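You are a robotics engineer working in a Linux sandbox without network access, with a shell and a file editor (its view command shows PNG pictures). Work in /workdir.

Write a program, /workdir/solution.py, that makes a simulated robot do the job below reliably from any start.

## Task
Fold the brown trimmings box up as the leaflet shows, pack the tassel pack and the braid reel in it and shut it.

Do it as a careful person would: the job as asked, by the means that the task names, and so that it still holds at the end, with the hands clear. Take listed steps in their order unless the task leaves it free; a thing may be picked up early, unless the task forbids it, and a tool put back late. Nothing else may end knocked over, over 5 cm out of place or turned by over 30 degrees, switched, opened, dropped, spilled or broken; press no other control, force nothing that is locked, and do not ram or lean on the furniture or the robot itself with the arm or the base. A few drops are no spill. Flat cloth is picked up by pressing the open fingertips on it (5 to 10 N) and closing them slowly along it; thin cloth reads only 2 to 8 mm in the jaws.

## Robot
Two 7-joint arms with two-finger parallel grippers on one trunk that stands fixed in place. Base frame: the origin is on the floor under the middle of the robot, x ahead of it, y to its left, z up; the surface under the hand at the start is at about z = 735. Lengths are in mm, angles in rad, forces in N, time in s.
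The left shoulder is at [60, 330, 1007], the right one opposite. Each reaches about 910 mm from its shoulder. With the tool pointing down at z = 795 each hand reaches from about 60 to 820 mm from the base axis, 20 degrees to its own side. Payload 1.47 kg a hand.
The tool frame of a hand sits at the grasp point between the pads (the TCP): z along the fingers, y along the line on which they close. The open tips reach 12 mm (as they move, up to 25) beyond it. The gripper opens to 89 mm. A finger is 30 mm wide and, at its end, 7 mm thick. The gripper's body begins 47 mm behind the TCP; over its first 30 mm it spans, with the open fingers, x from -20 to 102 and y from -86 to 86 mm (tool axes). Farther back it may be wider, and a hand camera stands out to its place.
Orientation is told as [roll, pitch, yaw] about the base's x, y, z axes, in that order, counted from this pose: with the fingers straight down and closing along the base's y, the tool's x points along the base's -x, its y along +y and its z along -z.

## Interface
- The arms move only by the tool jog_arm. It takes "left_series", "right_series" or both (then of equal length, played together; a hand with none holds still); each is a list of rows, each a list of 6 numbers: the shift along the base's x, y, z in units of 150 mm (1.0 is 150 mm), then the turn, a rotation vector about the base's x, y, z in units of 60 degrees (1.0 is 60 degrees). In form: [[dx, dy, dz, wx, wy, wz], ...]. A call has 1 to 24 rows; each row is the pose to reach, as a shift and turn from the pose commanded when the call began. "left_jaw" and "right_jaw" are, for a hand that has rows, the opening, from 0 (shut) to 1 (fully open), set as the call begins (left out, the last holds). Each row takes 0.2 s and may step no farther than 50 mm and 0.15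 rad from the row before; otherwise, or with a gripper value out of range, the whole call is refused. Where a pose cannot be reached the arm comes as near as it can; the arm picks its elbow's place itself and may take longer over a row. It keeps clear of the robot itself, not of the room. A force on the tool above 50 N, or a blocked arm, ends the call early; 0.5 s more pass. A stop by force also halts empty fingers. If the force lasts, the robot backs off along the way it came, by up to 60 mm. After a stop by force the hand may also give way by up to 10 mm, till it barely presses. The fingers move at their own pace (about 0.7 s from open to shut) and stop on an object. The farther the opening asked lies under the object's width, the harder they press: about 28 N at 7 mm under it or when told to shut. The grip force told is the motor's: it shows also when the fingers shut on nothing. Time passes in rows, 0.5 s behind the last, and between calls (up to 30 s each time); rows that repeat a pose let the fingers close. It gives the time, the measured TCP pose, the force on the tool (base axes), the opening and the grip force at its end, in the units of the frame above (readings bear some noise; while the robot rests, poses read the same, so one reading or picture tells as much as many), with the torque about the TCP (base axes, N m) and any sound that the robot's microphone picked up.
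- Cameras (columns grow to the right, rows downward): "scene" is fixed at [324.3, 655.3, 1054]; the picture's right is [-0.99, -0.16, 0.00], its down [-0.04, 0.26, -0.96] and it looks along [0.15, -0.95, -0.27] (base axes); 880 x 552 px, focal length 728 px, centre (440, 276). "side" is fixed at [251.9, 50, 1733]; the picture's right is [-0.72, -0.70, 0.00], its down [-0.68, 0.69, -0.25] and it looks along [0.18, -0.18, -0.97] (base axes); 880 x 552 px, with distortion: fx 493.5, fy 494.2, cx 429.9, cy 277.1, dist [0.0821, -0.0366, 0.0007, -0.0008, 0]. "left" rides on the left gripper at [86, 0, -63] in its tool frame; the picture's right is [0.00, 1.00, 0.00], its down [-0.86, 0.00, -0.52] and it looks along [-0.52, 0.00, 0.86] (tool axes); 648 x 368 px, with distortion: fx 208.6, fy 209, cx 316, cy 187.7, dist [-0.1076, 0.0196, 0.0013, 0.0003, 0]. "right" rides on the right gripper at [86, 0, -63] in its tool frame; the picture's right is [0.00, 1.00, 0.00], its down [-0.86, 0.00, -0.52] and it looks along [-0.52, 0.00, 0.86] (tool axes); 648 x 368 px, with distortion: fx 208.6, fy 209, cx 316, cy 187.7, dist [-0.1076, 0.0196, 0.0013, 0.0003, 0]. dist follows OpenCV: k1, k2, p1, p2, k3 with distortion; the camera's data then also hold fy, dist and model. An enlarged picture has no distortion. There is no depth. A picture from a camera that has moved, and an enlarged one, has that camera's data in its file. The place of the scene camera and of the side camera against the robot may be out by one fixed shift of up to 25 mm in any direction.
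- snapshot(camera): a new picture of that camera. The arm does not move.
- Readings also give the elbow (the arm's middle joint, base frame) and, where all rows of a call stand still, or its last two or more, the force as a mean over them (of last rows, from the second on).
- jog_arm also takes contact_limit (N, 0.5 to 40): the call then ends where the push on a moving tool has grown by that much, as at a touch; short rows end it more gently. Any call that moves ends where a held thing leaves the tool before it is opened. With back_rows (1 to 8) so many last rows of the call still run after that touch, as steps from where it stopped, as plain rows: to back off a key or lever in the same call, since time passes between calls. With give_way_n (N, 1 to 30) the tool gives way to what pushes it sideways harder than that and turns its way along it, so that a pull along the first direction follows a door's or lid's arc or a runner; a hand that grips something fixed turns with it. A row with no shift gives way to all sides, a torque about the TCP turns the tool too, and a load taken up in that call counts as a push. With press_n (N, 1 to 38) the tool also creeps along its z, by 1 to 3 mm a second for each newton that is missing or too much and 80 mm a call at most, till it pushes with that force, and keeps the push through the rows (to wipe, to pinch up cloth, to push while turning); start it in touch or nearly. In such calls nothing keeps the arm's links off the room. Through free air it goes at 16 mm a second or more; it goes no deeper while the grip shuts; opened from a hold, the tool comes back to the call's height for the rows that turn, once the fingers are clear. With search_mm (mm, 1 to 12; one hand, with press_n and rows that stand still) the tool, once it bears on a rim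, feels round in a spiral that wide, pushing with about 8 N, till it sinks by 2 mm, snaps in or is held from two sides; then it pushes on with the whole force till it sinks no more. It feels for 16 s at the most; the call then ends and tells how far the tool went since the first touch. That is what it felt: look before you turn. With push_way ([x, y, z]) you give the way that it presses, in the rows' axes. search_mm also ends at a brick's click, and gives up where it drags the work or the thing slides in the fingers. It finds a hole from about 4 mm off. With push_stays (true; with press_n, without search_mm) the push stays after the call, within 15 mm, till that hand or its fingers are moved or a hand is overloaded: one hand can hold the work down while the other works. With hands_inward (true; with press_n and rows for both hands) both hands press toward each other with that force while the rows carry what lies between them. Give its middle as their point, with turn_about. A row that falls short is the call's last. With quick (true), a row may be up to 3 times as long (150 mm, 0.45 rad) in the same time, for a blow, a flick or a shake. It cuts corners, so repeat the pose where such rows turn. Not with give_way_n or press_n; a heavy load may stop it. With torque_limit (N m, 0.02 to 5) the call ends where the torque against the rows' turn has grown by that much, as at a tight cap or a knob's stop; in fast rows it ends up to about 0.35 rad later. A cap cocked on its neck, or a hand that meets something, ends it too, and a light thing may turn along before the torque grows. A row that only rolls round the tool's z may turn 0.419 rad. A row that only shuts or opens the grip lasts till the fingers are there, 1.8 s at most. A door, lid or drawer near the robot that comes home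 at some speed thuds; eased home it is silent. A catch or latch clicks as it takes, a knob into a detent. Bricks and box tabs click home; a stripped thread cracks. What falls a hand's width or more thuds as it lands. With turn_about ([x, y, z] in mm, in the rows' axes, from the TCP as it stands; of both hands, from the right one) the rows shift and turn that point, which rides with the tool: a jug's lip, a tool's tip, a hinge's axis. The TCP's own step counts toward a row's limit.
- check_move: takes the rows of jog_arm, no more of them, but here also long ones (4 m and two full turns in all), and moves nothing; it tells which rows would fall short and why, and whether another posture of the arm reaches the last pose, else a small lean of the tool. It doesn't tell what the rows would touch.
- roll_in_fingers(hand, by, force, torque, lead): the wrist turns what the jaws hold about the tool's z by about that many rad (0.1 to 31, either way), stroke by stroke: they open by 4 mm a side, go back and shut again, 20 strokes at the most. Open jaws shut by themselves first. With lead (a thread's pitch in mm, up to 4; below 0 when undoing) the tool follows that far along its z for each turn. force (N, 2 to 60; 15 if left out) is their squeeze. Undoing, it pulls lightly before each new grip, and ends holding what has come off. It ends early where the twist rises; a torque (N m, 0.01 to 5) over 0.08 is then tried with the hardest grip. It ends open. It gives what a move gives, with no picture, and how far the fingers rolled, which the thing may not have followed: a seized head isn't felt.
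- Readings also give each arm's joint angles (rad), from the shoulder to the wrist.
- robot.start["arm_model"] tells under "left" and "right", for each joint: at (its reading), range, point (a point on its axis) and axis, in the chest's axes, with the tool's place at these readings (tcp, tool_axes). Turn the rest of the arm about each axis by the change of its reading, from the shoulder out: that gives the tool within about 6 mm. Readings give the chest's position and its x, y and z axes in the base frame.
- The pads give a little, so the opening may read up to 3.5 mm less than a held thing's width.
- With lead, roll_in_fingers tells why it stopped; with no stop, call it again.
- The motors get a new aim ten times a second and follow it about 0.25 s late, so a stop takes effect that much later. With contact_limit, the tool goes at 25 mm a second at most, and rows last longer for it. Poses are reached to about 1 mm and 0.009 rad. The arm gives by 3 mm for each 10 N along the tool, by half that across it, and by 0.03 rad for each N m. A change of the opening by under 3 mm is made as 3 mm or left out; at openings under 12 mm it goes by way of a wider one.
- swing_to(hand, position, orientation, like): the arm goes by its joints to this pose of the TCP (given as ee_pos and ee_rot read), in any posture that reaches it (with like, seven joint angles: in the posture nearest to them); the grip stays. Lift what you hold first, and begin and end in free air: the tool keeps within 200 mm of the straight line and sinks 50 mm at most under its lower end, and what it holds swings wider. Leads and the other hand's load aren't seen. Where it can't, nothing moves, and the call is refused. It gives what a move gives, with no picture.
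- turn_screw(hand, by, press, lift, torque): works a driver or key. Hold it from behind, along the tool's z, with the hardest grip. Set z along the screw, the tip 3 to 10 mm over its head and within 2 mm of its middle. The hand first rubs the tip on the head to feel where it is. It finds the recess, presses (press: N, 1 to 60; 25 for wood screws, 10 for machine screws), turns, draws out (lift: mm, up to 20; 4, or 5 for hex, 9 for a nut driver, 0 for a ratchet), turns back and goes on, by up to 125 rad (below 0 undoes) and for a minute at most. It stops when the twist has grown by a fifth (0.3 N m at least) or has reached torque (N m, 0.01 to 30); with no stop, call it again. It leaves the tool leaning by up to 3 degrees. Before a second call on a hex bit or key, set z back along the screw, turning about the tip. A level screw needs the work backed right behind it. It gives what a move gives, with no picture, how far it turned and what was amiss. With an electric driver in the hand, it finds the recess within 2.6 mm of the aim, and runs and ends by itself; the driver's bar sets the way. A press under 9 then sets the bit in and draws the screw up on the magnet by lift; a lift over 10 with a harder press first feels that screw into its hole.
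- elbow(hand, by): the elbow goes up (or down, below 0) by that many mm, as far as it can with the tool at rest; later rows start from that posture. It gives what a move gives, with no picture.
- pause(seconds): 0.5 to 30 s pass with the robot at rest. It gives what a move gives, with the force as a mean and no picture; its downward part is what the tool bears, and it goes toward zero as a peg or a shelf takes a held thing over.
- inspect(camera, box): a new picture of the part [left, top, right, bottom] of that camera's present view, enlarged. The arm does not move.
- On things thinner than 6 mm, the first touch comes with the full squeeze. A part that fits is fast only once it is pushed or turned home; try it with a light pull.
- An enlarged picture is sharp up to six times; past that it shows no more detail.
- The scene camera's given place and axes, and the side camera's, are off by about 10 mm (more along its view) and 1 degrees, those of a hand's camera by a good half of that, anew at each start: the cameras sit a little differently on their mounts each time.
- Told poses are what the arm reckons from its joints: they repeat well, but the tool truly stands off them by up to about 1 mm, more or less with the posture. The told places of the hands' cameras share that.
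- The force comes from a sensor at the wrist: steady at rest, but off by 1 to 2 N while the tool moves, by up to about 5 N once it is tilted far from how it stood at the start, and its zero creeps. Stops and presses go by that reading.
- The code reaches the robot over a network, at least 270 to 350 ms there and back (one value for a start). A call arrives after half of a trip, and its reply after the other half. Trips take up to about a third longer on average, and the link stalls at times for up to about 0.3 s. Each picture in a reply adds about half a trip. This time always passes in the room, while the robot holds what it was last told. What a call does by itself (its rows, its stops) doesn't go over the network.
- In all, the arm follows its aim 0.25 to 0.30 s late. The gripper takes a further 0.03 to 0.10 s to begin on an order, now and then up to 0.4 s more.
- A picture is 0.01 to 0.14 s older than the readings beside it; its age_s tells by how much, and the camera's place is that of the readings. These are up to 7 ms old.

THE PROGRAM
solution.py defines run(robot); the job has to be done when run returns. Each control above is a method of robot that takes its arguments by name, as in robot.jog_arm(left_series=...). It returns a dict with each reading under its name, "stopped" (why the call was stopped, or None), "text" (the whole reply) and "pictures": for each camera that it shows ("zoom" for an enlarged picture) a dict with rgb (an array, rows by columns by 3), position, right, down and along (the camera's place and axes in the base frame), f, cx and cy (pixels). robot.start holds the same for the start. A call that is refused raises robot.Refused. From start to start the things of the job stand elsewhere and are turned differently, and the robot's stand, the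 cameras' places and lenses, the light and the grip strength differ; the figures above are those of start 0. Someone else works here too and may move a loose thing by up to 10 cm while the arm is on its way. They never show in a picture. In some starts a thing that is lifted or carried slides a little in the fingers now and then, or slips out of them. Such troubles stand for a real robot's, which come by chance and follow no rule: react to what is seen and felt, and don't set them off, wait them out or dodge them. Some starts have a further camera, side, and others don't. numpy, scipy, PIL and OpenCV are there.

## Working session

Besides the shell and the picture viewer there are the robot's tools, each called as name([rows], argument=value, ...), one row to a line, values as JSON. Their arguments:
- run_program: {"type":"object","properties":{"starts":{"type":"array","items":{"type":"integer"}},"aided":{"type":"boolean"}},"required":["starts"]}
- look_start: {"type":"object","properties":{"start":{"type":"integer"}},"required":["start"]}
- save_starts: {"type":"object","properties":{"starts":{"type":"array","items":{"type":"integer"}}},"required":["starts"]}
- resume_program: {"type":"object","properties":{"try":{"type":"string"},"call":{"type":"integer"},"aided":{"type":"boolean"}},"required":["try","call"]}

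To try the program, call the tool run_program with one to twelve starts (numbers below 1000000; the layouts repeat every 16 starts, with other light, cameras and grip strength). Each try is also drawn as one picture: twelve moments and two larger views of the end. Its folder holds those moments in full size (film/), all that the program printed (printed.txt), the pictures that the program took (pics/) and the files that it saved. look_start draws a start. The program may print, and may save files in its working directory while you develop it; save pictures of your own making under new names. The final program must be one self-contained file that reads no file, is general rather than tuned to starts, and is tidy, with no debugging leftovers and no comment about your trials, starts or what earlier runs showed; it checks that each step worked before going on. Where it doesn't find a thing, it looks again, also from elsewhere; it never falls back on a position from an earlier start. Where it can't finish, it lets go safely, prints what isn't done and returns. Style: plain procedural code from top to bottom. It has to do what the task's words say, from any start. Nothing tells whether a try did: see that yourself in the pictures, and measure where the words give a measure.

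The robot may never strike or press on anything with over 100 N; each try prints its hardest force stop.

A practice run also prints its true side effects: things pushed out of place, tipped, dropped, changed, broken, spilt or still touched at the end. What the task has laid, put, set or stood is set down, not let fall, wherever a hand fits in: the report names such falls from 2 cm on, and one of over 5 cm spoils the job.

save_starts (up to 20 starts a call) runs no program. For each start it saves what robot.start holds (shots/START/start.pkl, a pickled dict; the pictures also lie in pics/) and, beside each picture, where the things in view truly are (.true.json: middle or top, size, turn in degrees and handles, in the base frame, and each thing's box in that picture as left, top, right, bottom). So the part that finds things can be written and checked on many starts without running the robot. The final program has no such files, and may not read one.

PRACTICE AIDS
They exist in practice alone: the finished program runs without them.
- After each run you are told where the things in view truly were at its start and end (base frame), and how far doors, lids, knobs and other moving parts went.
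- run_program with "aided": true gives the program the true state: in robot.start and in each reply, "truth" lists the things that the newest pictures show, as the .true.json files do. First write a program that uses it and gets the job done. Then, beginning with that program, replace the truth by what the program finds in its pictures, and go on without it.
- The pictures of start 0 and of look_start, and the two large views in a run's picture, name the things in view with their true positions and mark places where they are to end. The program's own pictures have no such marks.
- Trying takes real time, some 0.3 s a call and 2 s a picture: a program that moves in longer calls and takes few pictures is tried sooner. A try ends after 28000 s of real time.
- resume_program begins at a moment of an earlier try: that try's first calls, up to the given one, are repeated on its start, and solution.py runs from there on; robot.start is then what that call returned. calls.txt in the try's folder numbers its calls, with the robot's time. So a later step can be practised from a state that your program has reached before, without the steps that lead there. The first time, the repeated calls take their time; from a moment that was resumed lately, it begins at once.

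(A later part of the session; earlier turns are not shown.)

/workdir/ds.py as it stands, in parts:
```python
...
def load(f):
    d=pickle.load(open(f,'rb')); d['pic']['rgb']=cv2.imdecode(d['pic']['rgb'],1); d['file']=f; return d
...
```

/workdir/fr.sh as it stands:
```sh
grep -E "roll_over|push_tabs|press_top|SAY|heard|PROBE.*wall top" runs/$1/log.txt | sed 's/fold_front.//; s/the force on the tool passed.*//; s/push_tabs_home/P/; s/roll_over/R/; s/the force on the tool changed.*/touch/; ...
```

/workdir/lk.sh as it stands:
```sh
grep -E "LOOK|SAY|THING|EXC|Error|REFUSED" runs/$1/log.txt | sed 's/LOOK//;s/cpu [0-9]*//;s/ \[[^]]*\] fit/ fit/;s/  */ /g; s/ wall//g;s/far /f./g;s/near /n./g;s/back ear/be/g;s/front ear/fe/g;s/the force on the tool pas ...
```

run_program(starts=[100,101,102,103,104,105,112,113])

```text
start 100: the program ran to its end; ended at 725 s after 318 calls; force stops 0; side effects: none; picture: runs/040_start100/film.png
truly, at the start (base frame, mm): brown trimmings box middle [386.0, -117.0, 736.0], turned -167.0 degrees; tassel pack middle [429.0, 203.0, 752.0], turned -153.0 degrees; brown trimmings box inside top [386.0, -119.0, 738.0], turned -167.0 degrees; braid reel middle [394.0, 291.0, 752.0], turned -169.0 degrees; brown trimmings box left side middle [502.0, -90.0, 736.0], turned to -0.0 degrees (shut 90.0, open 0.0); brown trimmings box back wall middle [410.0, -219.0, 736.0], turned to -0.0 degrees (shut 90.0, open 0.0); brown trimmings box left back ear middle [525.0, -190.0, 736.0], turned to 0.0 degrees (shut 90.0, open 0.0); brown trimmings box front wall middle [362.0, -16.0, 736.0], turned to -0.0 degrees (shut 90.0, open 0.0); brown trimmings box left front ear middle [478.0, 10.0, 736.0], turned to -0.0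 degrees (shut 90.0, open 0.0); brown trimmings box wall top middle [355.0, 15.0, 736.0], turned to -0.0 degrees (shut 90.0, open 0.0); brown trimmings box right side middle [270.0, -144.0, 736.0], turned to -0.0 degrees (shut 90.0, open 0.0); brown trimmings box lid middle [432.0, -315.0, 736.0], turned to 0.0 degrees (shut 90.0, open 0.0); brown trimmings box right back ear middle [293.0, -244.0, 736.0], turned to 0.0 degrees (shut 90.0, open 0.0); brown trimmings box left lid wing middle [538.0, -294.0, 736.0], turned to 0.0 degrees (shut 90.0, open 0.0); trimmings board middle [412.0, 245.0, 739.0], turned -159.0 degrees; brown trimmings box inner wall middle [348.0, 44.0, 736.0], turned to -0.0 degrees (shut 90.0, open 0.0)
truly, at the end (base frame, mm): brown trimmings box middle [419.0, -110.0, 736.0], turned -180.0 degrees; tassel pack middle [420.0, -149.0, 746.0], turned -180.0 degrees; brown trimmings box inside top [419.0, -112.0, 738.0], turned -180.0 degrees; braid reel middle [417.0, -82.0, 746.0], turned -165.0 degrees; brown trimmings box wall top middle [418.0, -36.0, 792.0], turned to 85.3 degrees (shut 90.0, open 0.0); brown trimmings box right front ear middle [356.0, -37.0, 764.0], turned to 89.6 degrees (shut 90.0, open 0.0); brown trimmings box right lid wing middle [332.0, -115.0, 769.0], turned to 91.4 degrees (shut 90.0, open 0.0); brown trimmings box front wall middle [418.0, -33.0, 764.0], turned to 89.5 degrees (shut 90.0, open 0.0); brown trimmings box inner wall middle [418.0, -40.0, 765.0], turned to 93.9 degrees (shut 90.0, open 0.0); brown trimmings box lid flap middle [418.0, -45.0, 765.0], turned to 86.4 degrees (shut 90.0, open 0.0); brown trimmings box lid middle [419.0, -117.0, 790.0], turned to 93.4 degrees (shut 90.0, open 0.0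); brown trimmings box right side middle [327.0, -111.0, 764.0], turned to 89.5 degrees (shut 90.0, open 0.0); brown trimmings box back wall middle [419.0, -188.0, 764.0], turned to 87.8 degrees (shut 90.0, open 0.0); brown trimmings box right back ear middle [357.0, -184.0, 764.0], turned to 89.6 degrees (shut 90.0, open 0.0); brown trimmings box left back ear middle [482.0, -183.0, 764.0], turned to 89.6 degrees (shut 90.0, open 0.0); brown trimmings box left front ear middle [480.0, -36.0, 764.0], turned to 89.6 degrees (shut 90.0, open 0.0)
truly, parts that move: brown trimmings box left side turns from 90 (shut) to 0 (open) degrees: -0 at the start, -0 to 148 on the way, 89 at the end; brown trimmings box back wall turns from 90 (shut) to 0 (open) degrees: -0 at the start, -0.1 to 90.4 on the way, 87.8 at the end; brown trimmings box left back ear turns from 90 (shut) to 0 (open) degrees: 0 at the start, -32.6 to 134.1 on the way, 89.6 at the end; brown trimmings box front wall turns from 90 (shut) to 0 (open) degrees: -0 at the start, -0 to 90.6 on the way, 89.5 at the end; brown trimmings box left front ear turns from 90 (shut) to 0 (open) degrees: -0 at the start, -32.6 to 142.4 on the way, 89.6 at the end; brown trimmings box wall top turns from 90 (shut) to 0 (open) degrees: -0 at the start, -0 to 96 on the way, 85.3 at the end; brown trimmings box right side turns from 90 (shut) to 0 (open) degrees: -0 at the start, -0 to 147.1 on the way, 89.5 at the end; brown trimmings box lid turns from 90 (shut) to 0 (open) degrees: 0 at the start, -0.3 to 93.4 on the way, 93.4 at the end

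start 101: the program ran to its end; ended at 760 s after 322 calls; force stops 0; side effects: none; picture: runs/040_start101/film.png
truly, at the start (base frame, mm): brown trimmings box middle [334.0, -139.0, 736.0], turned -165.0 degrees; tassel pack middle [401.0, 252.0, 752.0], turned -19.0 degrees; brown trimmings box inside top [334.0, -140.0, 738.0], turned -165.0 degrees; braid reel middle [360.0, 166.0, 752.0], turned -35.0 degrees; brown trimmings box left lid wing middle [492.0, -310.0, 736.0], turned to 0.0 degrees (shut 90.0, open 0.0); box folding leaflet middle [725.0, -187.0, 868.0], turned -85.0 degrees; brown trimmings box left back ear middle [475.0, -207.0, 736.0], turned to 0.0 degrees (shut 90.0, open 0.0); brown trimmings box lid middle [387.0, -335.0, 736.0], turned to 0.0 degrees (shut 90.0, open 0.0); brown trimmings box lid flap middle [411.0, -426.0, 736.0], turned to 0.0 degrees (shut 90.0, open 0.0); trimmings board middle [382.0, 212.0, 739.0], turned -25.0 degrees; brown trimmings box back wall middle [361.0, -239.0, 736.0], turned to -0.0 degrees (shut 90.0, open 0.0); brown trimmings box left side middle [449.0, -108.0, 736.0], turned to -0.0 degrees (shut 90.0, open 0.0); brown trimmings box right lid wing middle [283.0, -366.0, 736.0], turned to 0.0 degrees (shut 90.0, open 0.0); brown trimmings box left front ear middle [422.0, -9.0, 736.0], turned to -0.0 degrees (shut 90.0, open 0.0); brown trimmings box inner wall middle [291.0, 21.0, 736.0], turned to -0.0 degrees (shut 90.0, open 0.0); brown trimmings box wall top middle [299.0, -8.0, 736.0], turned to -0.0 degrees (shut 90.0, open 0.0)
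truly, at the end (base frame, mm): brown trimmings box middle [384.0, -148.0, 736.0], turned -179.0 degrees; tassel pack middle [386.0, -186.0, 746.0], turned 1.0 degrees; brown trimmings box inside top [384.0, -150.0, 738.0], turned -179.0 degrees; braid reel middle [385.0, -121.0, 746.0], turned -35.0 degrees; brown trimmings box wall top middle [383.0, -75.0, 792.0], turned to 85.2 degrees (shut 90.0, open 0.0); brown trimmings box right front ear middle [321.0, -75.0, 764.0], turned to 89.6 degrees (shut 90.0, open 0.0); brown trimmings box front wall middle [383.0, -71.0, 764.0], turned to 89.5 degrees (shut 90.0, open 0.0); brown trimmings box inner wall middle [383.0, -78.0, 765.0], turned to 94.0 degrees (shut 90.0, open 0.0); brown trimmings box right lid wing middle [298.0, -153.0, 769.0], turned to 92.0 degrees (shut 90.0, open 0.0); brown trimmings box lid flap middle [383.0, -83.0, 765.0], turned to 86.2 degrees (shut 90.0, open 0.0); brown trimmings box lid middle [384.0, -155.0, 790.0], turned to 93.6 degrees (shut 90.0, open 0.0); brown trimmings box right side middle [293.0, -149.0, 764.0], turned to 89.5 degrees (shut 90.0, open 0.0); brown trimmings box back wall middle [385.0, -226.0, 764.0], turned to 87.8 degrees (shut 90.0, open 0.0); brown trimmings box right back ear middle [323.0, -222.0, 764.0], turned to 89.5 degrees (shut 90.0, open 0.0); brown trimmings box left front ear middle [446.0, -74.0, 764.0], turned to 89.6 degrees (shut 90.0, open 0.0); brown trimmings box left back ear middle [447.0, -221.0, 764.0], turned to 89.5 degrees (shut 90.0, open 0.0)
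truly, parts that move: brown trimmings box left lid wing turns from 90 (shut) to 0 (open) degrees: 0 at the start, 0 to 156 on the way, 91.2 at the end; brown trimmings box left back ear turns from 90 (shut) to 0 (open) degrees: 0 at the start, -43.2 to 137.6 on the way, 89.5 at the end; brown trimmings box lid turns from 90 (shut) to 0 (open) degrees: 0 at the start, -0.4 to 93.6 on the way, 93.6 at the end; brown trimmings box lid flap turns from 90 (shut) to 0 (open) degrees: 0 at the start, 0 to 102.1 on the way, 86.2 at the end; brown trimmings box back wall turns from 90 (shut) to 0 (open) degrees: -0 at the start, -0.1 to 90.4 on the way, 87.8 at the end; brown trimmings box left side turns from 90 (shut) to 0 (open) degrees: -0 at the start, -0 to 150.6 on the way, 89 at the end; brown trimmings box right lid wing turns from 90 (shut) to 0 (open) degrees: 0 at the start, 0 to 157.5 on the way, 92 at the end; brown trimmings box left front ear turns from 90 (shut) to 0 (open) degrees: -0 at the start, -43.3 to 143.5 on the way, 89.6 at the end

start 102: the program ran to its end; ended at 733 s after 319 calls; force stops 0; side effects: none; picture: runs/040_start102/film.png
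truly, at the start (base frame, mm): brown trimmings box middle [410.0, -179.0, 736.0], turned -146.0 degrees; tassel pack middle [372.0, 194.0, 752.0], turned 124.0 degrees; brown trimmings box inside top [411.0, -181.0, 738.0], turned -146.0 degrees; braid reel middle [456.0, 238.0, 752.0], turned 108.0 degrees; trimmings board middle [412.0, 215.0, 739.0], turned 118.0 degrees; brown trimmings box left side middle [509.0, -112.0, 736.0], turned to -0.0 degrees (shut 90.0, open 0.0); brown trimmings box front wall middle [352.0, -93.0, 736.0], turned to -0.0 degrees (shut 90.0, open 0.0); brown trimmings box back wall middle [469.0, -266.0, 736.0], turned to -0.0 degrees (shut 90.0, open 0.0); brown trimmings box left front ear middle [451.0, -28.0, 736.0], turned to -0.0 degrees (shut 90.0, open 0.0); brown trimmings box wall top middle [334.0, -68.0, 736.0], turned to -0.0 degrees (shut 90.0, open 0.0); brown trimmings box left back ear middle [567.0, -197.0, 736.0], turned to 0.0 degrees (shut 90.0, open 0.0); brown trimmings box right side middle [312.0, -246.0, 736.0], turned to -0.0 degrees (shut 90.0, open 0.0); brown trimmings box inner wall middle [317.0, -43.0, 736.0], turned to -0.0 degrees (shut 90.0, open 0.0); brown trimmings box right front ear middle [254.0, -162.0, 736.0], turned to -0.0 degrees (shut 90.0, open 0.0); brown trimmings box right back ear middle [370.0, -331.0, 736.0], turned to 0.0 degrees (shut 90.0, open 0.0); brown trimmings box lid middle [525.0, -347.0, 736.0], turned to 0.0 degrees (shut 90.0, open 0.0)
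truly, at the end (base frame, mm): brown trimmings box middle [434.0, -149.0, 736.0], turned -180.0 degrees; tassel pack middle [434.0, -187.0, 746.0], turned -180.0 degrees; brown trimmings box inside top [434.0, -151.0, 738.0], turned -180.0 degrees; braid reel middle [435.0, -121.0, 746.0], turned 107.0 degrees; brown trimmings box wall top middle [434.0, -75.0, 792.0], turned to 84.8 degrees (shut 90.0, open 0.0); brown trimmings box right front ear middle [372.0, -75.0, 764.0], turned to 89.6 degrees (shut 90.0, open 0.0); brown trimmings box right lid wing middle [348.0, -153.0, 769.0], turned to 91.9 degrees (shut 90.0, open 0.0); brown trimmings box front wall middle [434.0, -72.0, 764.0], turned to 89.5 degrees (shut 90.0, open 0.0); brown trimmings box inner wall middle [434.0, -79.0, 765.0], turned to 94.4 degrees (shut 90.0, open 0.0); brown trimmings box lid flap middle [434.0, -84.0, 765.0], turned to 86.3 degrees (shut 90.0, open 0.0); brown trimmings box lid middle [434.0, -156.0, 790.0], turned to 93.5 degrees (shut 90.0, open 0.0); brown trimmings box right side middle [343.0, -149.0, 764.0], turned to 89.5 degrees (shut 90.0, open 0.0); brown trimmings box back wall middle [435.0, -226.0, 764.0], turned to 87.8 degrees (shut 90.0, open 0.0); brown trimmings box right back ear middle [372.0, -222.0, 764.0], turned to 89.5 degrees (shut 90.0, open 0.0); brown trimmings box left back ear middle [497.0, -222.0, 764.0], turned to 89.5 degrees (shut 90.0, open 0.0); brown trimmings box left front ear middle [497.0, -75.0, 764.0], turned to 89.6 degrees (shut 90.0, open 0.0)
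truly, parts that move: brown trimmings box left side turns from 90 (shut) to 0 (open) degrees: -0 at the start, -0 to 150 on the way, 88.9 at the end; brown trimmings box front wall turns from 90 (shut) to 0 (open) degrees: -0 at the start, -0 to 90.6 on the way, 89.5 at the end; brown trimmings box back wall turns from 90 (shut) to 0 (open) degrees: -0 at the start, -0.1 to 90.4 on the way, 87.8 at the end; brown trimmings box left front ear turns from 90 (shut) to 0 (open) degrees: -0 at the start, -40.7 to 144.2 on the way, 89.6 at the end; brown trimmings box wall top turns from 90 (shut) to 0 (open) degrees: -0 at the start, -0 to 96.6 on the way, 84.8 at the end; brown trimmings box left back ear turns from 90 (shut) to 0 (open) degrees: 0 at the start, -40.6 to 135.3 on the way, 89.5 at the end; brown trimmings box right side turns from 90 (shut) to 0 (open) degrees: -0 at the start, -0 to 148.3 on the way, 89.5 at the end; brown trimmings box inner wall turns from 90 (shut) to 0 (open) degrees: -0 at the start, -0 to 109.2 on the way, 94.4 at the end

start 103: the program ran to its end; ended at 731 s after 354 calls; force stops 0; side effects: none; picture: runs/040_start103/film.png
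truly, at the start (base frame, mm): brown trimmings box middle [475.0, -208.0, 736.0], turned -169.0 degrees; tassel pack middle [471.0, 204.0, 752.0], turned -91.0 degrees; brown trimmings box inside top [475.0, -210.0, 738.0], turned -169.0 degrees; braid reel middle [377.0, 216.0, 752.0], turned -107.0 degrees; trimmings board middle [426.0, 209.0, 739.0], turned -97.0 degrees; brown trimmings box left back ear middle [610.0, -287.0, 736.0], turned to 0.0 degrees (shut 90.0, open 0.0); brown trimmings box back wall middle [494.0, -310.0, 736.0], turned to -0.0 degrees (shut 90.0, open 0.0); brown trimmings box left lid wing middle [619.0, -391.0, 736.0], turned to 0.0 degrees (shut 90.0, open 0.0); brown trimmings box lid middle [512.0, -408.0, 736.0], turned to 0.0 degrees (shut 90.0, open 0.0); brown trimmings box left side middle [592.0, -186.0, 736.0], turned to -0.0 degrees (shut 90.0, open 0.0); brown trimmings box lid flap middle [529.0, -501.0, 736.0], turned to 0.0 degrees (shut 90.0, open 0.0); brown trimmings box right back ear middle [376.0, -330.0, 736.0], turned to 0.0 degrees (shut 90.0, open 0.0); brown trimmings box right lid wing middle [406.0, -431.0, 736.0], turned to 0.0 degrees (shut 90.0, open 0.0); brown trimmings box inner wall middle [445.0, -45.0, 736.0], turned to -0.0 degrees (shut 90.0, open 0.0); brown trimmings box right side middle [358.0, -230.0, 736.0], turned to -0.0 degrees (shut 90.0, open 0.0); brown trimmings box wall top middle [450.0, -75.0, 736.0], turned to -0.0 degrees (shut 90.0, open 0.0)
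truly, at the end (base frame, mm): brown trimmings box middle [475.0, -118.0, 736.0], turned -179.0 degrees; tassel pack middle [443.0, 215.0, 752.0], turned -86.0 degrees; brown trimmings box inside top [475.0, -120.0, 738.0], turned -179.0 degrees; braid reel middle [377.0, 216.0, 752.0], turned -107.0 degrees; brown trimmings box lid flap middle [479.0, -332.0, 898.0], turned to 39.7 degrees (shut 90.0, open 0.0); trimmings board middle [427.0, 209.0, 739.0], turned -97.0 degrees; brown trimmings box lid middle [478.0, -288.0, 820.0], turned to 21.0 degrees (shut 90.0, open 0.0); brown trimmings box right lid wing middle [392.0, -275.0, 835.0], turned to 94.6 degrees (shut 90.0, open 0.0); brown trimmings box left lid wing middle [564.0, -272.0, 835.0], turned to 92.3 degrees (shut 90.0, open 0.0); brown trimmings box back wall middle [477.0, -219.0, 750.0], turned to 29.9 degrees (shut 90.0, open 0.0); brown trimmings box right back ear middle [413.0, -196.0, 765.0], turned to 82.5 degrees (shut 90.0, open 0.0); brown trimmings box left back ear middle [540.0, -194.0, 765.0], turned to 82.5 degrees (shut 90.0, open 0.0); brown trimmings box wall top middle [474.0, -45.0, 792.0], turned to 76.4 degrees (shut 90.0, open 0.0); brown trimmings box front wall middle [474.0, -42.0, 764.0], turned to 89.7 degrees (shut 90.0, open 0.0); brown trimmings box right front ear middle [411.0, -46.0, 765.0], turned to 89.9 degrees (shut 90.0, open 0.0); brown trimmings box inner wall middle [474.0, -49.0, 766.0], turned to 102.7 degrees (shut 90.0, open 0.0)
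truly, parts that move: brown trimmings box left back ear turns from 90 (shut) to 0 (open) degrees: 0 at the start, -28 to 137.3 on the way, 82.5 at the end; brown trimmings box back wall turns from 90 (shut) to 0 (open) degrees: -0 at the start, -0.1 to 74.9 on the way, 29.9 at the end; brown trimmings box left lid wing turns from 90 (shut) to 0 (open) degrees: 0 at the start, 0 to 154.9 on the way, 92.3 at the end; brown trimmings box lid turns from 90 (shut) to 0 (open) degrees: 0 at the start, -0.4 to 33.3 on the way, 21 at the end; brown trimmings box left side turns from 90 (shut) to 0 (open) degrees: -0 at the start, -0 to 147 on the way, 88.5 at the end; brown trimmings box lid flap turns from 90 (shut) to 0 (open) degrees: 0 at the start, 0 to 99.3 on the way, 39.7 at the end; brown trimmings box right back ear turns from 90 (shut) to 0 (open) degrees: 0 at the start, -38 to 132.2 on the way, 82.5 at the end; brown trimmings box right lid wing turns from 90 (shut) to 0 (open) degrees: 0 at the start, 0 to 159.1 on the way, 94.6 at the end

start 104: the program ran to its end; ended at 735 s after 326 calls; force stops 0; side effects: none; picture: runs/040_start104/film.png
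truly, at the start (base frame, mm): brown trimmings box middle [360.0, -148.0, 736.0], turned 176.0 degrees; tassel pack middle [472.0, 211.0, 752.0], turned -116.0 degrees; brown trimmings box inside top [360.0, -150.0, 738.0], turned 176.0 degrees; braid reel middle [391.0, 262.0, 752.0], turned -132.0 degrees; trimmings board middle [434.0, 235.0, 739.0], turned -122.0 degrees; brown trimmings box inner wall middle [372.0, 17.0, 736.0], turned to -0.0 degrees (shut 90.0, open 0.0); brown trimmings box left side middle [479.0, -157.0, 736.0], turned to -0.0 degrees (shut 90.0, open 0.0); brown trimmings box left back ear middle [472.0, -259.0, 736.0], turned to 0.0 degrees (shut 90.0, open 0.0); brown trimmings box back wall middle [353.0, -252.0, 736.0], turned to -0.0 degrees (shut 90.0, open 0.0); brown trimmings box wall top middle [370.0, -13.0, 736.0], turned to -0.0 degrees (shut 90.0, open 0.0); brown trimmings box left front ear middle [486.0, -54.0, 736.0], turned to -0.0 degrees (shut 90.0, open 0.0); brown trimmings box front wall middle [368.0, -44.0, 736.0], turned to -0.0 degrees (shut 90.0, open 0.0); brown trimmings box right side middle [242.0, -140.0, 736.0], turned to -0.0 degrees (shut 90.0, open 0.0); brown trimmings box left lid wing middle [454.0, -362.0, 736.0], turned to 0.0 degrees (shut 90.0, open 0.0); brown trimmings box lid middle [346.0, -351.0, 736.0], turned to 0.0 degrees (shut 90.0, open 0.0); brown trimmings box right back ear middle [235.0, -242.0, 736.0], turned to 0.0 degrees (shut 90.0, open 0.0)
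truly, at the end (base frame, mm): brown trimmings box middle [403.0, -141.0, 736.0], turned 180.0 degrees; tassel pack middle [406.0, -181.0, 746.0], turned -180.0 degrees; brown trimmings box inside top [403.0, -142.0, 738.0], turned 180.0 degrees; braid reel middle [405.0, -112.0, 746.0], turned -133.0 degrees; brown trimmings box wall top middle [404.0, -67.0, 792.0], turned to 84.5 degrees (shut 90.0, open 0.0); brown trimmings box right front ear middle [341.0, -67.0, 764.0], turned to 89.6 degrees (shut 90.0, open 0.0); brown trimmings box inner wall middle [404.0, -71.0, 765.0], turned to 94.7 degrees (shut 90.0, open 0.0); brown trimmings box front wall middle [404.0, -64.0, 764.0], turned to 89.5 degrees (shut 90.0, open 0.0); brown trimmings box right lid wing middle [317.0, -145.0, 769.0], turned to 90.3 degrees (shut 90.0, open 0.0); brown trimmings box lid middle [403.0, -148.0, 790.0], turned to 93.7 degrees (shut 90.0, open 0.0); brown trimmings box lid flap middle [404.0, -75.0, 765.0], turned to 86.1 degrees (shut 90.0, open 0.0); brown trimmings box right side middle [312.0, -141.0, 764.0], turned to 89.5 degrees (shut 90.0, open 0.0); brown trimmings box back wall middle [403.0, -218.0, 764.0], turned to 87.8 degrees (shut 90.0, open 0.0); brown trimmings box right back ear middle [341.0, -214.0, 764.0], turned to 89.5 degrees (shut 90.0, open 0.0); brown trimmings box left back ear middle [466.0, -214.0, 764.0], turned to 89.5 degrees (shut 90.0, open 0.0); brown trimmings box left front ear middle [466.0, -67.0, 764.0], turned to 89.6 degrees (shut 90.0, open 0.0)
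truly, parts that move: brown trimmings box inner wall turns from 90 (shut) to 0 (open) degrees: -0 at the start, -0 to 109.6 on the way, 94.7 at the end; brown trimmings box left side turns from 90 (shut) to 0 (open) degrees: -0 at the start, -0 to 149.7 on the way, 88.9 at the end; brown trimmings box left back ear turns from 90 (shut) to 0 (open) degrees: 0 at the start, -39.6 to 137.5 on the way, 89.5 at the end; brown trimmings box back wall turns from 90 (shut) to 0 (open) degrees: -0 at the start, -0.1 to 90.4 on the way, 87.8 at the end; brown trimmings box wall top turns from 90 (shut) to 0 (open) degrees: -0 at the start, -0 to 95.2 on the way, 84.5 at the end; brown trimmings box left front ear turns from 90 (shut) to 0 (open) degrees: -0 at the start, -39.7 to 145.3 on the way, 89.6 at the end; brown trimmings box front wall turns from 90 (shut) to 0 (open) degrees: -0 at the start, -0 to 90.5 on the way, 89.5 at the end; brown trimmings box right side turns from 90 (shut) to 0 (open) degrees: -0 at the start, -0 to 146.8 on the way, 89.5 at the end

start 105: the program ran to its end; ended at 736 s after 319 calls; force stops 0; side effects: none; picture: runs/040_start105/film.png
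truly, at the start (base frame, mm): brown trimmings box middle [430.0, -73.0, 736.0], turned 166.0 degrees; tassel pack middle [522.0, 256.0, 752.0], turned -104.0 degrees; brown trimmings box inside top [429.0, -75.0, 738.0], turned 166.0 degrees; braid reel middle [432.0, 288.0, 752.0], turned -120.0 degrees; trimmings board middle [479.0, 271.0, 739.0], turned -110.0 degrees; brown trimmings box back wall middle [405.0, -174.0, 736.0], turned to -0.0 degrees (shut 90.0, open 0.0); brown trimmings box right side middle [314.0, -44.0, 736.0], turned to -0.0 degrees (shut 90.0, open 0.0); brown trimmings box right back ear middle [289.0, -144.0, 736.0], turned to 0.0 degrees (shut 90.0, open 0.0); brown trimmings box front wall middle [455.0, 28.0, 736.0], turned to -0.0 degrees (shut 90.0, open 0.0); brown trimmings box lid middle [381.0, -270.0, 736.0], turned to -0.0 degrees (shut 90.0, open 0.0); brown trimmings box right front ear middle [339.0, 55.0, 736.0], turned to -0.0 degrees (shut 90.0, open 0.0); brown trimmings box left side middle [545.0, -101.0, 736.0], turned to -0.0 degrees (shut 90.0, open 0.0); brown trimmings box left back ear middle [520.0, -201.0, 736.0], turned to 0.0 degrees (shut 90.0, open 0.0); brown trimmings box right lid wing middle [275.0, -248.0, 736.0], turned to 0.0 degrees (shut 90.0, open 0.0); brown trimmings box inner wall middle [469.0, 88.0, 736.0], turned to -0.0 degrees (shut 90.0, open 0.0); brown trimmings box wall top middle [462.0, 58.0, 736.0], turned to -0.0 degrees (shut 90.0, open 0.0)
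truly, at the end (base frame, mm): brown trimmings box middle [449.0, -65.0, 736.0], turned -179.0 degrees; tassel pack middle [450.0, -104.0, 746.0], turned -179.0 degrees; brown trimmings box inside top [449.0, -67.0, 738.0], turned -179.0 degrees; braid reel middle [449.0, -39.0, 746.0], turned -118.0 degrees; brown trimmings box wall top middle [447.0, 8.0, 792.0], turned to 85.8 degrees (shut 90.0, open 0.0); brown trimmings box right front ear middle [385.0, 7.0, 764.0], turned to 89.6 degrees (shut 90.0, open 0.0); brown trimmings box front wall middle [447.0, 12.0, 764.0], turned to 89.5 degrees (shut 90.0, open 0.0); brown trimmings box inner wall middle [448.0, 5.0, 765.0], turned to 93.4 degrees (shut 90.0, open 0.0); brown trimmings box right lid wing middle [362.0, -71.0, 768.0], turned to 91.2 degrees (shut 90.0, open 0.0); brown trimmings box lid middle [449.0, -72.0, 789.0], turned to 93.8 degrees (shut 90.0, open 0.0); brown trimmings box lid flap middle [448.0, 0.0, 764.0], turned to 86.0 degrees (shut 90.0, open 0.0); brown trimmings box right side middle [357.0, -66.0, 764.0], turned to 89.6 degrees (shut 90.0, open 0.0); brown trimmings box back wall middle [450.0, -143.0, 764.0], turned to 87.8 degrees (shut 90.0, open 0.0); brown trimmings box left back ear middle [512.0, -138.0, 764.0], turned to 89.5 degrees (shut 90.0, open 0.0); brown trimmings box left front ear middle [510.0, 9.0, 764.0], turned to 89.6 degrees (shut 90.0, open 0.0); brown trimmings box left lid wing middle [535.0, -68.0, 768.0], turned to 90.9 degrees (shut 90.0, open 0.0)
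truly, parts that move: brown trimmings box back wall turns from 90 (shut) to 0 (open) degrees: -0 at the start, -0.1 to 90.4 on the way, 87.8 at the end; brown trimmings box right side turns from 90 (shut) to 0 (open) degrees: -0 at the start, -0 to 147.4 on the way, 89.6 at the end; brown trimmings box right back ear turns from 90 (shut) to 0 (open) degrees: 0 at the start, -30.1 to 139 on the way, 89.5 at the end; brown trimmings box front wall turns from 90 (shut) to 0 (open) degrees: -0 at the start, -0 to 90.5 on the way, 89.5 at the end; brown trimmings box lid turns from 90 (shut) to 0 (open) degrees: -0 at the start, -0.5 to 93.8 on the way, 93.8 at the end; brown trimmings box right front ear turns from 90 (shut) to 0 (open) degrees: -0 at the start, -30.2 to 142.9 on the way, 89.6 at the end; brown trimmings box left side turns from 90 (shut) to 0 (open) degrees: -0 at the start, -0 to 151.3 on the way, 89 at the end; brown trimmings box left back ear turns from 90 (shut) to 0 (open) degrees: 0 at the start, -45.6 to 137 on the way, 89.5 at the end

start 112: the program ran to its end; ended at 793 s after 358 calls; force stops 0; side effects: none; picture: runs/040_start112/film.png
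truly, at the start (base frame, mm): brown trimmings box middle [484.0, -312.0, 736.0], turned -174.0 degrees; tassel pack middle [445.0, 173.0, 752.0], turned 65.0 degrees; brown trimmings box inside top [484.0, -313.0, 738.0], turned -174.0 degrees; braid reel middle [526.0, 124.0, 752.0], turned 49.0 degrees; trimmings board middle [483.0, 150.0, 739.0], turned 59.0 degrees; brown trimmings box back wall middle [494.0, -415.0, 736.0], turned to -0.0 degrees (shut 90.0, open 0.0); brown trimmings box right back ear middle [376.0, -426.0, 736.0], turned to 0.0 degrees (shut 90.0, open 0.0); brown trimmings box lid middle [504.0, -514.0, 736.0], turned to 0.0 degrees (shut 90.0, open 0.0); brown trimmings box right lid wing middle [397.0, -528.0, 736.0], turned to 0.0 degrees (shut 90.0, open 0.0); brown trimmings box right side middle [365.0, -324.0, 736.0], turned to -0.0 degrees (shut 90.0, open 0.0); brown trimmings box inner wall middle [467.0, -147.0, 736.0], turned to 0.0 degrees (shut 90.0, open 0.0); brown trimmings box left back ear middle [612.0, -402.0, 736.0], turned to 0.0 degrees (shut 90.0, open 0.0); brown trimmings box left lid wing middle [612.0, -506.0, 736.0], turned to 0.0 degrees (shut 90.0, open 0.0); brown trimmings box left side middle [602.0, -300.0, 736.0], turned to -0.0 degrees (shut 90.0, open 0.0); brown trimmings box wall top middle [470.0, -177.0, 736.0], turned to -0.0 degrees (shut 90.0, open 0.0); brown trimmings box lid flap middle [514.0, -608.0, 736.0], turned to 0.0 degrees (shut 90.0, open 0.0)
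truly, at the end (base frame, mm): brown trimmings box middle [485.0, -118.0, 736.0], turned 180.0 degrees; tassel pack middle [483.0, -156.0, 746.0], turned 0.0 degrees; brown trimmings box inside top [485.0, -120.0, 738.0], turned 180.0 degrees; braid reel middle [486.0, -89.0, 746.0], turned 48.0 degrees; brown trimmings box wall top middle [485.0, -44.0, 792.0], turned to 85.1 degrees (shut 90.0, open 0.0); brown trimmings box right front ear middle [423.0, -44.0, 764.0], turned to 89.6 degrees (shut 90.0, open 0.0); brown trimmings box right lid wing middle [397.0, -121.0, 769.0], turned to 89.3 degrees (shut 90.0, open 0.0); brown trimmings box lid flap middle [485.0, -53.0, 766.0], turned to 86.6 degrees (shut 90.0, open 0.0); brown trimmings box front wall middle [485.0, -41.0, 764.0], turned to 89.5 degrees (shut 90.0, open 0.0); brown trimmings box inner wall middle [485.0, -48.0, 765.0], turned to 94.2 degrees (shut 90.0, open 0.0); brown trimmings box lid middle [485.0, -125.0, 790.0], turned to 93.2 degrees (shut 90.0, open 0.0); brown trimmings box right side middle [393.0, -117.0, 764.0], turned to 89.5 degrees (shut 90.0, open 0.0); brown trimmings box back wall middle [484.0, -196.0, 764.0], turned to 87.8 degrees (shut 90.0, open 0.0); brown trimmings box right back ear middle [422.0, -191.0, 764.0], turned to 89.5 degrees (shut 90.0, open 0.0); brown trimmings box left front ear middle [548.0, -45.0, 764.0], turned to 89.6 degrees (shut 90.0, open 0.0); brown trimmings box left back ear middle [546.0, -192.0, 764.0], turned to 89.5 degrees (shut 90.0, open 0.0)
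truly, parts that move: brown trimmings box back wall turns from 90 (shut) to 0 (open) degrees: -0 at the start, -0.1 to 90.4 on the way, 87.8 at the end; brown trimmings box right back ear turns from 90 (shut) to 0 (open) degrees: 0 at the start, -27.9 to 137.4 on the way, 89.5 at the end; brown trimmings box lid turns from 90 (shut) to 0 (open) degrees: 0 at the start, -0.6 to 93.2 on the way, 93.2 at the end; brown trimmings box right lid wing turns from 90 (shut) to 0 (open) degrees: 0 at the start, 0 to 158.1 on the way, 89.3 at the end; brown trimmings box right side turns from 90 (shut) to 0 (open) degrees: -0 at the start, -0 to 146.6 on the way, 89.5 at the end; brown trimmings box inner wall turns from 90 (shut) to 0 (open) degrees: 0 at the start, 0 to 109.6 on the way, 94.2 at the end; brown trimmings box left back ear turns from 90 (shut) to 0 (open) degrees: 0 at the start, -28.3 to 138.9 on the way, 89.5 at the end; brown trimmings box left lid wing turns from 90 (shut) to 0 (open) degrees: 0 at the start, 0 to 155.9 on the way, 90.6 at the end

start 113: the program ran to its end; ended at 770 s after 327 calls; force stops 0; side effects: none; picture: runs/040_start113/film.png
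truly, at the start (base frame, mm): brown trimmings box middle [443.0, -253.0, 736.0], turned 166.0 degrees; tassel pack middle [501.0, 98.0, 752.0], turned -112.0 degrees; brown trimmings box inside top [443.0, -255.0, 738.0], turned 166.0 degrees; braid reel middle [417.0, 143.0, 752.0], turned -128.0 degrees; trimmings board middle [461.0, 119.0, 739.0], turned -118.0 degrees; brown trimmings box right side middle [327.0, -225.0, 736.0], turned to -0.0 degrees (shut 90.0, open 0.0); brown trimmings box back wall middle [418.0, -355.0, 736.0], turned to -0.0 degrees (shut 90.0, open 0.0); brown trimmings box front wall middle [468.0, -152.0, 736.0], turned to -0.0 degrees (shut 90.0, open 0.0); brown trimmings box right back ear middle [303.0, -325.0, 736.0], turned to 0.0 degrees (shut 90.0, open 0.0); brown trimmings box right front ear middle [352.0, -126.0, 736.0], turned to -0.0 degrees (shut 90.0, open 0.0); brown trimmings box wall top middle [475.0, -122.0, 736.0], turned to -0.0 degrees (shut 90.0, open 0.0); brown trimmings box left side middle [559.0, -282.0, 736.0], turned to -0.0 degrees (shut 90.0, open 0.0); brown trimmings box inner wall middle [483.0, -93.0, 736.0], turned to -0.0 degrees (shut 90.0, open 0.0); brown trimmings box left back ear middle [534.0, -381.0, 736.0], turned to 0.0 degrees (shut 90.0, open 0.0); brown trimmings box left front ear middle [583.0, -182.0, 736.0], turned to -0.0 degrees (shut 90.0, open 0.0); brown trimmings box lid middle [395.0, -451.0, 736.0], turned to -0.0 degrees (shut 90.0, open 0.0)
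truly, at the end (base frame, mm): brown trimmings box middle [457.0, -136.0, 736.0], turned -180.0 degrees; tassel pack middle [461.0, -175.0, 746.0], turned -180.0 degrees; brown trimmings box inside top [457.0, -137.0, 738.0], turned -180.0 degrees; braid reel middle [461.0, -110.0, 746.0], turned -127.0 degrees; brown trimmings box wall top middle [457.0, -62.0, 792.0], turned to 85.2 degrees (shut 90.0, open 0.0); brown trimmings box right front ear middle [395.0, -62.0, 764.0], turned to 89.6 degrees (shut 90.0, open 0.0); brown trimmings box lid flap middle [457.0, -70.0, 766.0], turned to 86.7 degrees (shut 90.0, open 0.0); brown trimmings box right lid wing middle [371.0, -140.0, 769.0], turned to 90.6 degrees (shut 90.0, open 0.0); brown trimmings box lid middle [457.0, -143.0, 790.0], turned to 93.1 degrees (shut 90.0, open 0.0); brown trimmings box front wall middle [457.0, -59.0, 764.0], turned to 89.5 degrees (shut 90.0, open 0.0); brown trimmings box inner wall middle [457.0, -66.0, 765.0], turned to 94.1 degrees (shut 90.0, open 0.0); brown trimmings box right side middle [366.0, -136.0, 764.0], turned to 89.4 degrees (shut 90.0, open 0.0); brown trimmings box back wall middle [458.0, -213.0, 764.0], turned to 87.7 degrees (shut 90.0, open 0.0); brown trimmings box right back ear middle [395.0, -209.0, 764.0], turned to 89.5 degrees (shut 90.0, open 0.0); brown trimmings box left front ear middle [520.0, -62.0, 764.0], turned to 89.6 degrees (shut 90.0, open 0.0); brown trimmings box left back ear middle [520.0, -209.0, 764.0], turned to 89.5 degrees (shut 90.0, open 0.0)
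truly, parts that move: brown trimmings box right side turns from 90 (shut) to 0 (open) degrees: -0 at the start, -0 to 146.7 on the way, 89.4 at the end; brown trimmings box back wall turns from 90 (shut) to 0 (open) degrees: -0 at the start, -0.1 to 90.4 on the way, 87.7 at the end; brown trimmings box front wall turns from 90 (shut) to 0 (open) degrees: -0 at the start, -0 to 90.5 on the way, 89.5 at the end; brown trimmings box right back ear turns from 90 (shut) to 0 (open) degrees: 0 at the start, -27.9 to 136.7 on the way, 89.5 at the end; brown trimmings box right front ear turns from 90 (shut) to 0 (open) degrees: -0 at the start, -27.9 to 142.5 on the way, 89.6 at the end; brown trimmings box wall top turns from 90 (shut) to 0 (open) degrees: -0 at the start, -0 to 95.9 on the way, 85.2 at the end; brown trimmings box left side turns from 90 (shut) to 0 (open) degrees: -0 at the start, -0 to 149.6 on the way, 89.4 at the end; brown trimmings box inner wall turns from 90 (shut) to 0 (open) degrees: -0 at the start, -0 to 108.6 on the way, 94.1 at the end
```

```bash
cd /workdir; sh lk.sh 040_start103 | tail -32; for d in runs/040_*; do echo $d $(grep -c SAY $d/log.txt) $(grep SAY $d/log.txt | head -2 | cut -c1-80); done
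```

```text
 183 fit 262 n.wing=93
 206 fit 232 f.wing=97
 228 fit 264 flap=56
 243 fit 208 back=39 lid=7 flap=43
 THING tassel pack [472. 203. 89.] 
 THING tassel pack NOT FOUND 
 THING tassel pack [444. 215. 93.] 
 THING tassel pack [444. 216. 93.] 
SAY tassel pack: the fingers came down on something
 266 fit 225 back=38
 THING tassel pack [444. 215. 94.] 
 THING tassel pack [444. 215. 94.] 
 THING tassel pack [444. 216. 94.] 
SAY tassel pack: the fingers came down on something
 286 fit 231 back=38
 THING tassel pack [444. 215. 93.] 
 THING tassel pack [444. 215. 93.] 
 THING tassel pack [445. 216. 94.] 
SAY tassel pack: the fingers came down on something
 306 fit 236 back=37
 THING tassel pack [444. 215. 94.] 
 THING tassel pack [444. 215. 94.] 
 THING tassel pack [444. 216. 94.] 
SAY tassel pack: the fingers came down on something
 326 fit 235 back=36
 THING tassel pack [444. 215. 93.] 
 THING tassel pack [444. 215. 94.] 
 THING tassel pack [444. 216. 93.] 
SAY tassel pack: the fingers came down on something
 346 fit 231 back=36
 THING tassel pack [444. 215. 94.] 
SAY Stopped, as the tassel pack will not go to its place. Not done: tassel pack, braid reel, lid.
runs/040_start100 1 SAY The box is folded, packed and shut.
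runs/040_start101 1 SAY The box is folded, packed and shut.
runs/040_start102 1 SAY The box is folded, packed and shut.
runs/040_start103 6 SAY tassel pack: the fingers came down on something SAY tassel pack: the fingers came down on something
runs/040_start104 1 SAY The box is folded, packed and shut.
runs/040_start105 1 SAY The box is folded, packed and shut.
runs/040_start112 2 SAY tassel pack: a move was stopped: stopped in row 23 (left hand): the held thi SAY The box is folded, packed and shut.
runs/040_start113 1 SAY The box is folded, packed and shut.
```

```bash
cd /workdir && grep -E "pick_up|seek|pack" runs/040_start103/log.txt | grep '^\[' | sed 's/the force on the tool changed.*/touch/' | cut -c1-140 | head -30
```

```text
[245] 567s attempt/pack: R[0.1,-290.5,239.8] F[0,1,-1] 
[246] 569s seek/travel: L[4.8,312.3,154.1] F[0,0,0] w88.8 
[249] 574s pick_up/travel: L[0.2,318.5,150.7] F[0,0,0] w88.8 
[250] 575s pack/pick_up: L[0.0,318.4,65.1] F[0,0,0] w88.8 
[252] 577s seek/travel: L[-0.2,318.4,151.9] F[0,0,0] w88.8 
[254] 578s pick_up/travel: L[-27.3,330.7,151.2] F[0,0,0] w88.8 
[255] 580s pack/pick_up: L[-27.8,331.1,66.0] F[0,0,0] w88.8 
[257] 581s pack/pick_up: L[-27.3,331.2,47.6] F[0,0,0] w72.9 
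[258] 583s pack/pick_up: L[-27.9,331.6,26.5] F[0,0,1] w72.9 
[259] 584s pack/pick_up: L[-27.6,331.3,26.5] F[0,0,1] w72.9 stopped in row 3 (left hand): touch
[268] 600s seek/travel: L[-24.7,325.8,154.1] F[0,0,0] w88.8 
[271] 606s attempt/pack: R[-0.1,-289.6,240.0] F[1,0,-1] 
[272] 607s seek/travel: L[-28.3,330.6,151.6] F[0,0,0] w88.8 
[274] 608s pick_up/travel: L[-27.5,332.2,151.8] F[0,0,0] w88.8 
[275] 610s pack/pick_up: L[-27.2,332.0,67.5] F[0,0,0] w88.8 
[277] 612s pack/pick_up: L[-27.4,333.1,47.9] F[0,0,0] w72.9 
[278] 614s pack/pick_up: L[-27.1,333.1,27.4] F[0,0,0] w72.9 
[279] 615s pack/pick_up: L[-26.9,333.1,26.4] F[0,0,1] w72.9 stopped in row 4 (left hand): touch
[288] 631s seek/travel: L[-24.1,326.7,154.2] F[0,0,0] w88.8 
[291] 637s attempt/pack: R[-0.3,-289.7,239.7] F[1,1,-1] 
[292] 638s seek/travel: L[-27.6,333.5,152.1] F[0,0,0] w88.8 
[294] 639s pick_up/travel: L[-27.9,332.1,151.0] F[0,0,0] w88.8 
[295] 641s pack/pick_up: L[-28.3,332.1,66.0] F[0,0,0] w88.8 
[297] 643s pack/pick_up: L[-27.2,333.2,48.0] F[0,0,0] w72.9 
[298] 644s pack/pick_up: L[-27.2,333.0,26.4] F[0,0,1] w72.9 
[299] 646s pack/pick_up: L[-27.0,333.0,26.3] F[0,0,1] w72.9 stopped in row 3 (left hand): touch
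[308] 660s seek/travel: L[-23.8,327.0,154.3] F[0,0,0] w88.8 
[311] 666s attempt/pack: R[-0.4,-289.4,240.1] F[1,1,-1] 
[312] 667s seek/travel: L[-27.7,332.3,151.4] F[0,0,0] w88.8 
[314] 669s pick_up/travel: L[-27.6,332.3,151.5] F[0,0,0] w88.8 
```

```bash
cd /workdir && grep -B4 -A16 "SAY tassel" runs/040_start112/log.txt | sed 's/the force on the tool changed.*/touch/' | cut -c1-170; python3 -c "
import cv2,pickle,glob,numpy as np
ims=[cv2.imdecode(pickle.load(open(f'runs/040_start103/p{n}.pkl','rb'))['pic']['rgb'],1)[...,::-1] for n in (251,256)]
z=[cv2.resize(cv2.imread(sorted(glob.glob(f'runs/{r}/z*.jpg'))[k]),(648,406)) for r,k in (('040_start112',0),('040_start112',-1))]
cv2.imwrite('v/a.png',np.vstack([np.hstack(ims),np.hstack(z)]))"
```

```text
[272] 618s pack/pick_up: L[-39.7,293.0,8.9] F[0,0,2] w72.7 
[273] 620s pack/pick_up: L[-38.6,292.2,9.0] F[-1,0,12] w44.4 
[274] 625s attempt/pack: L[-0.1,-38.4,60.7] F[0,0,0] w36.7 stopped in row 23 (left hand): the held thing left the tool; the commanded pose is now the measured one
[275] 626s attempt/pack: L[-0.2,-37.9,63.3] F[0,0,0] w54.7 
SAY tassel pack: a move was stopped: stopped in row 23 (left hand): the held thing left the tool; the commanded pose is now the measured one
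   NOW 
[277] 629s let_go/rise: R[-0.0,-288.4,242.0] F[0,-1,0] 
[278] 631s let_go/rise: L[-0.8,-38.2,130.1] F[0,0,0] w54.7 
[279] 632s let_go/rise: R[-0.2,-288.5,244.5] F[0,-1,-1] 
[280] 634s look/travel: L[-85.7,90.6,225.4] F[-1,-1,1] R[-10.4,-169.3,240.2] F[0,0,-1] 
[281] 636s travel/swing swing_to: L[-84.6,90.4,224.4] F[0,-1,1] 
   LOOK 282 [ 484.9 -120.3    0.1] fit 227 cpu 1 back wall=39
[284] 640s seek/travel: L[-37.2,287.7,154.3] F[0,-1,1] w88.8 
[285] 643s travel/swing swing_to: L[-40.2,293.4,151.8] F[0,0,0] w88.8 
   THING tassel pack NOT FOUND  
[287] 645s seek/travel: L[-40.6,293.9,262.1] F[0,0,0] w88.8 
[288] 647s travel/swing swing_to: L[-40.2,293.6,261.9] F[0,0,0] w88.8 
   THING tassel pack NOT FOUND  
[290] 649s seek/travel: L[-19.8,146.2,262.5] F[0,0,0] w88.8 
   THING tassel pack [ 484. -132.    8.]  
[292] 651s attempt/pack: R[-0.5,-290.6,240.1] F[1,-1,-1] 
```

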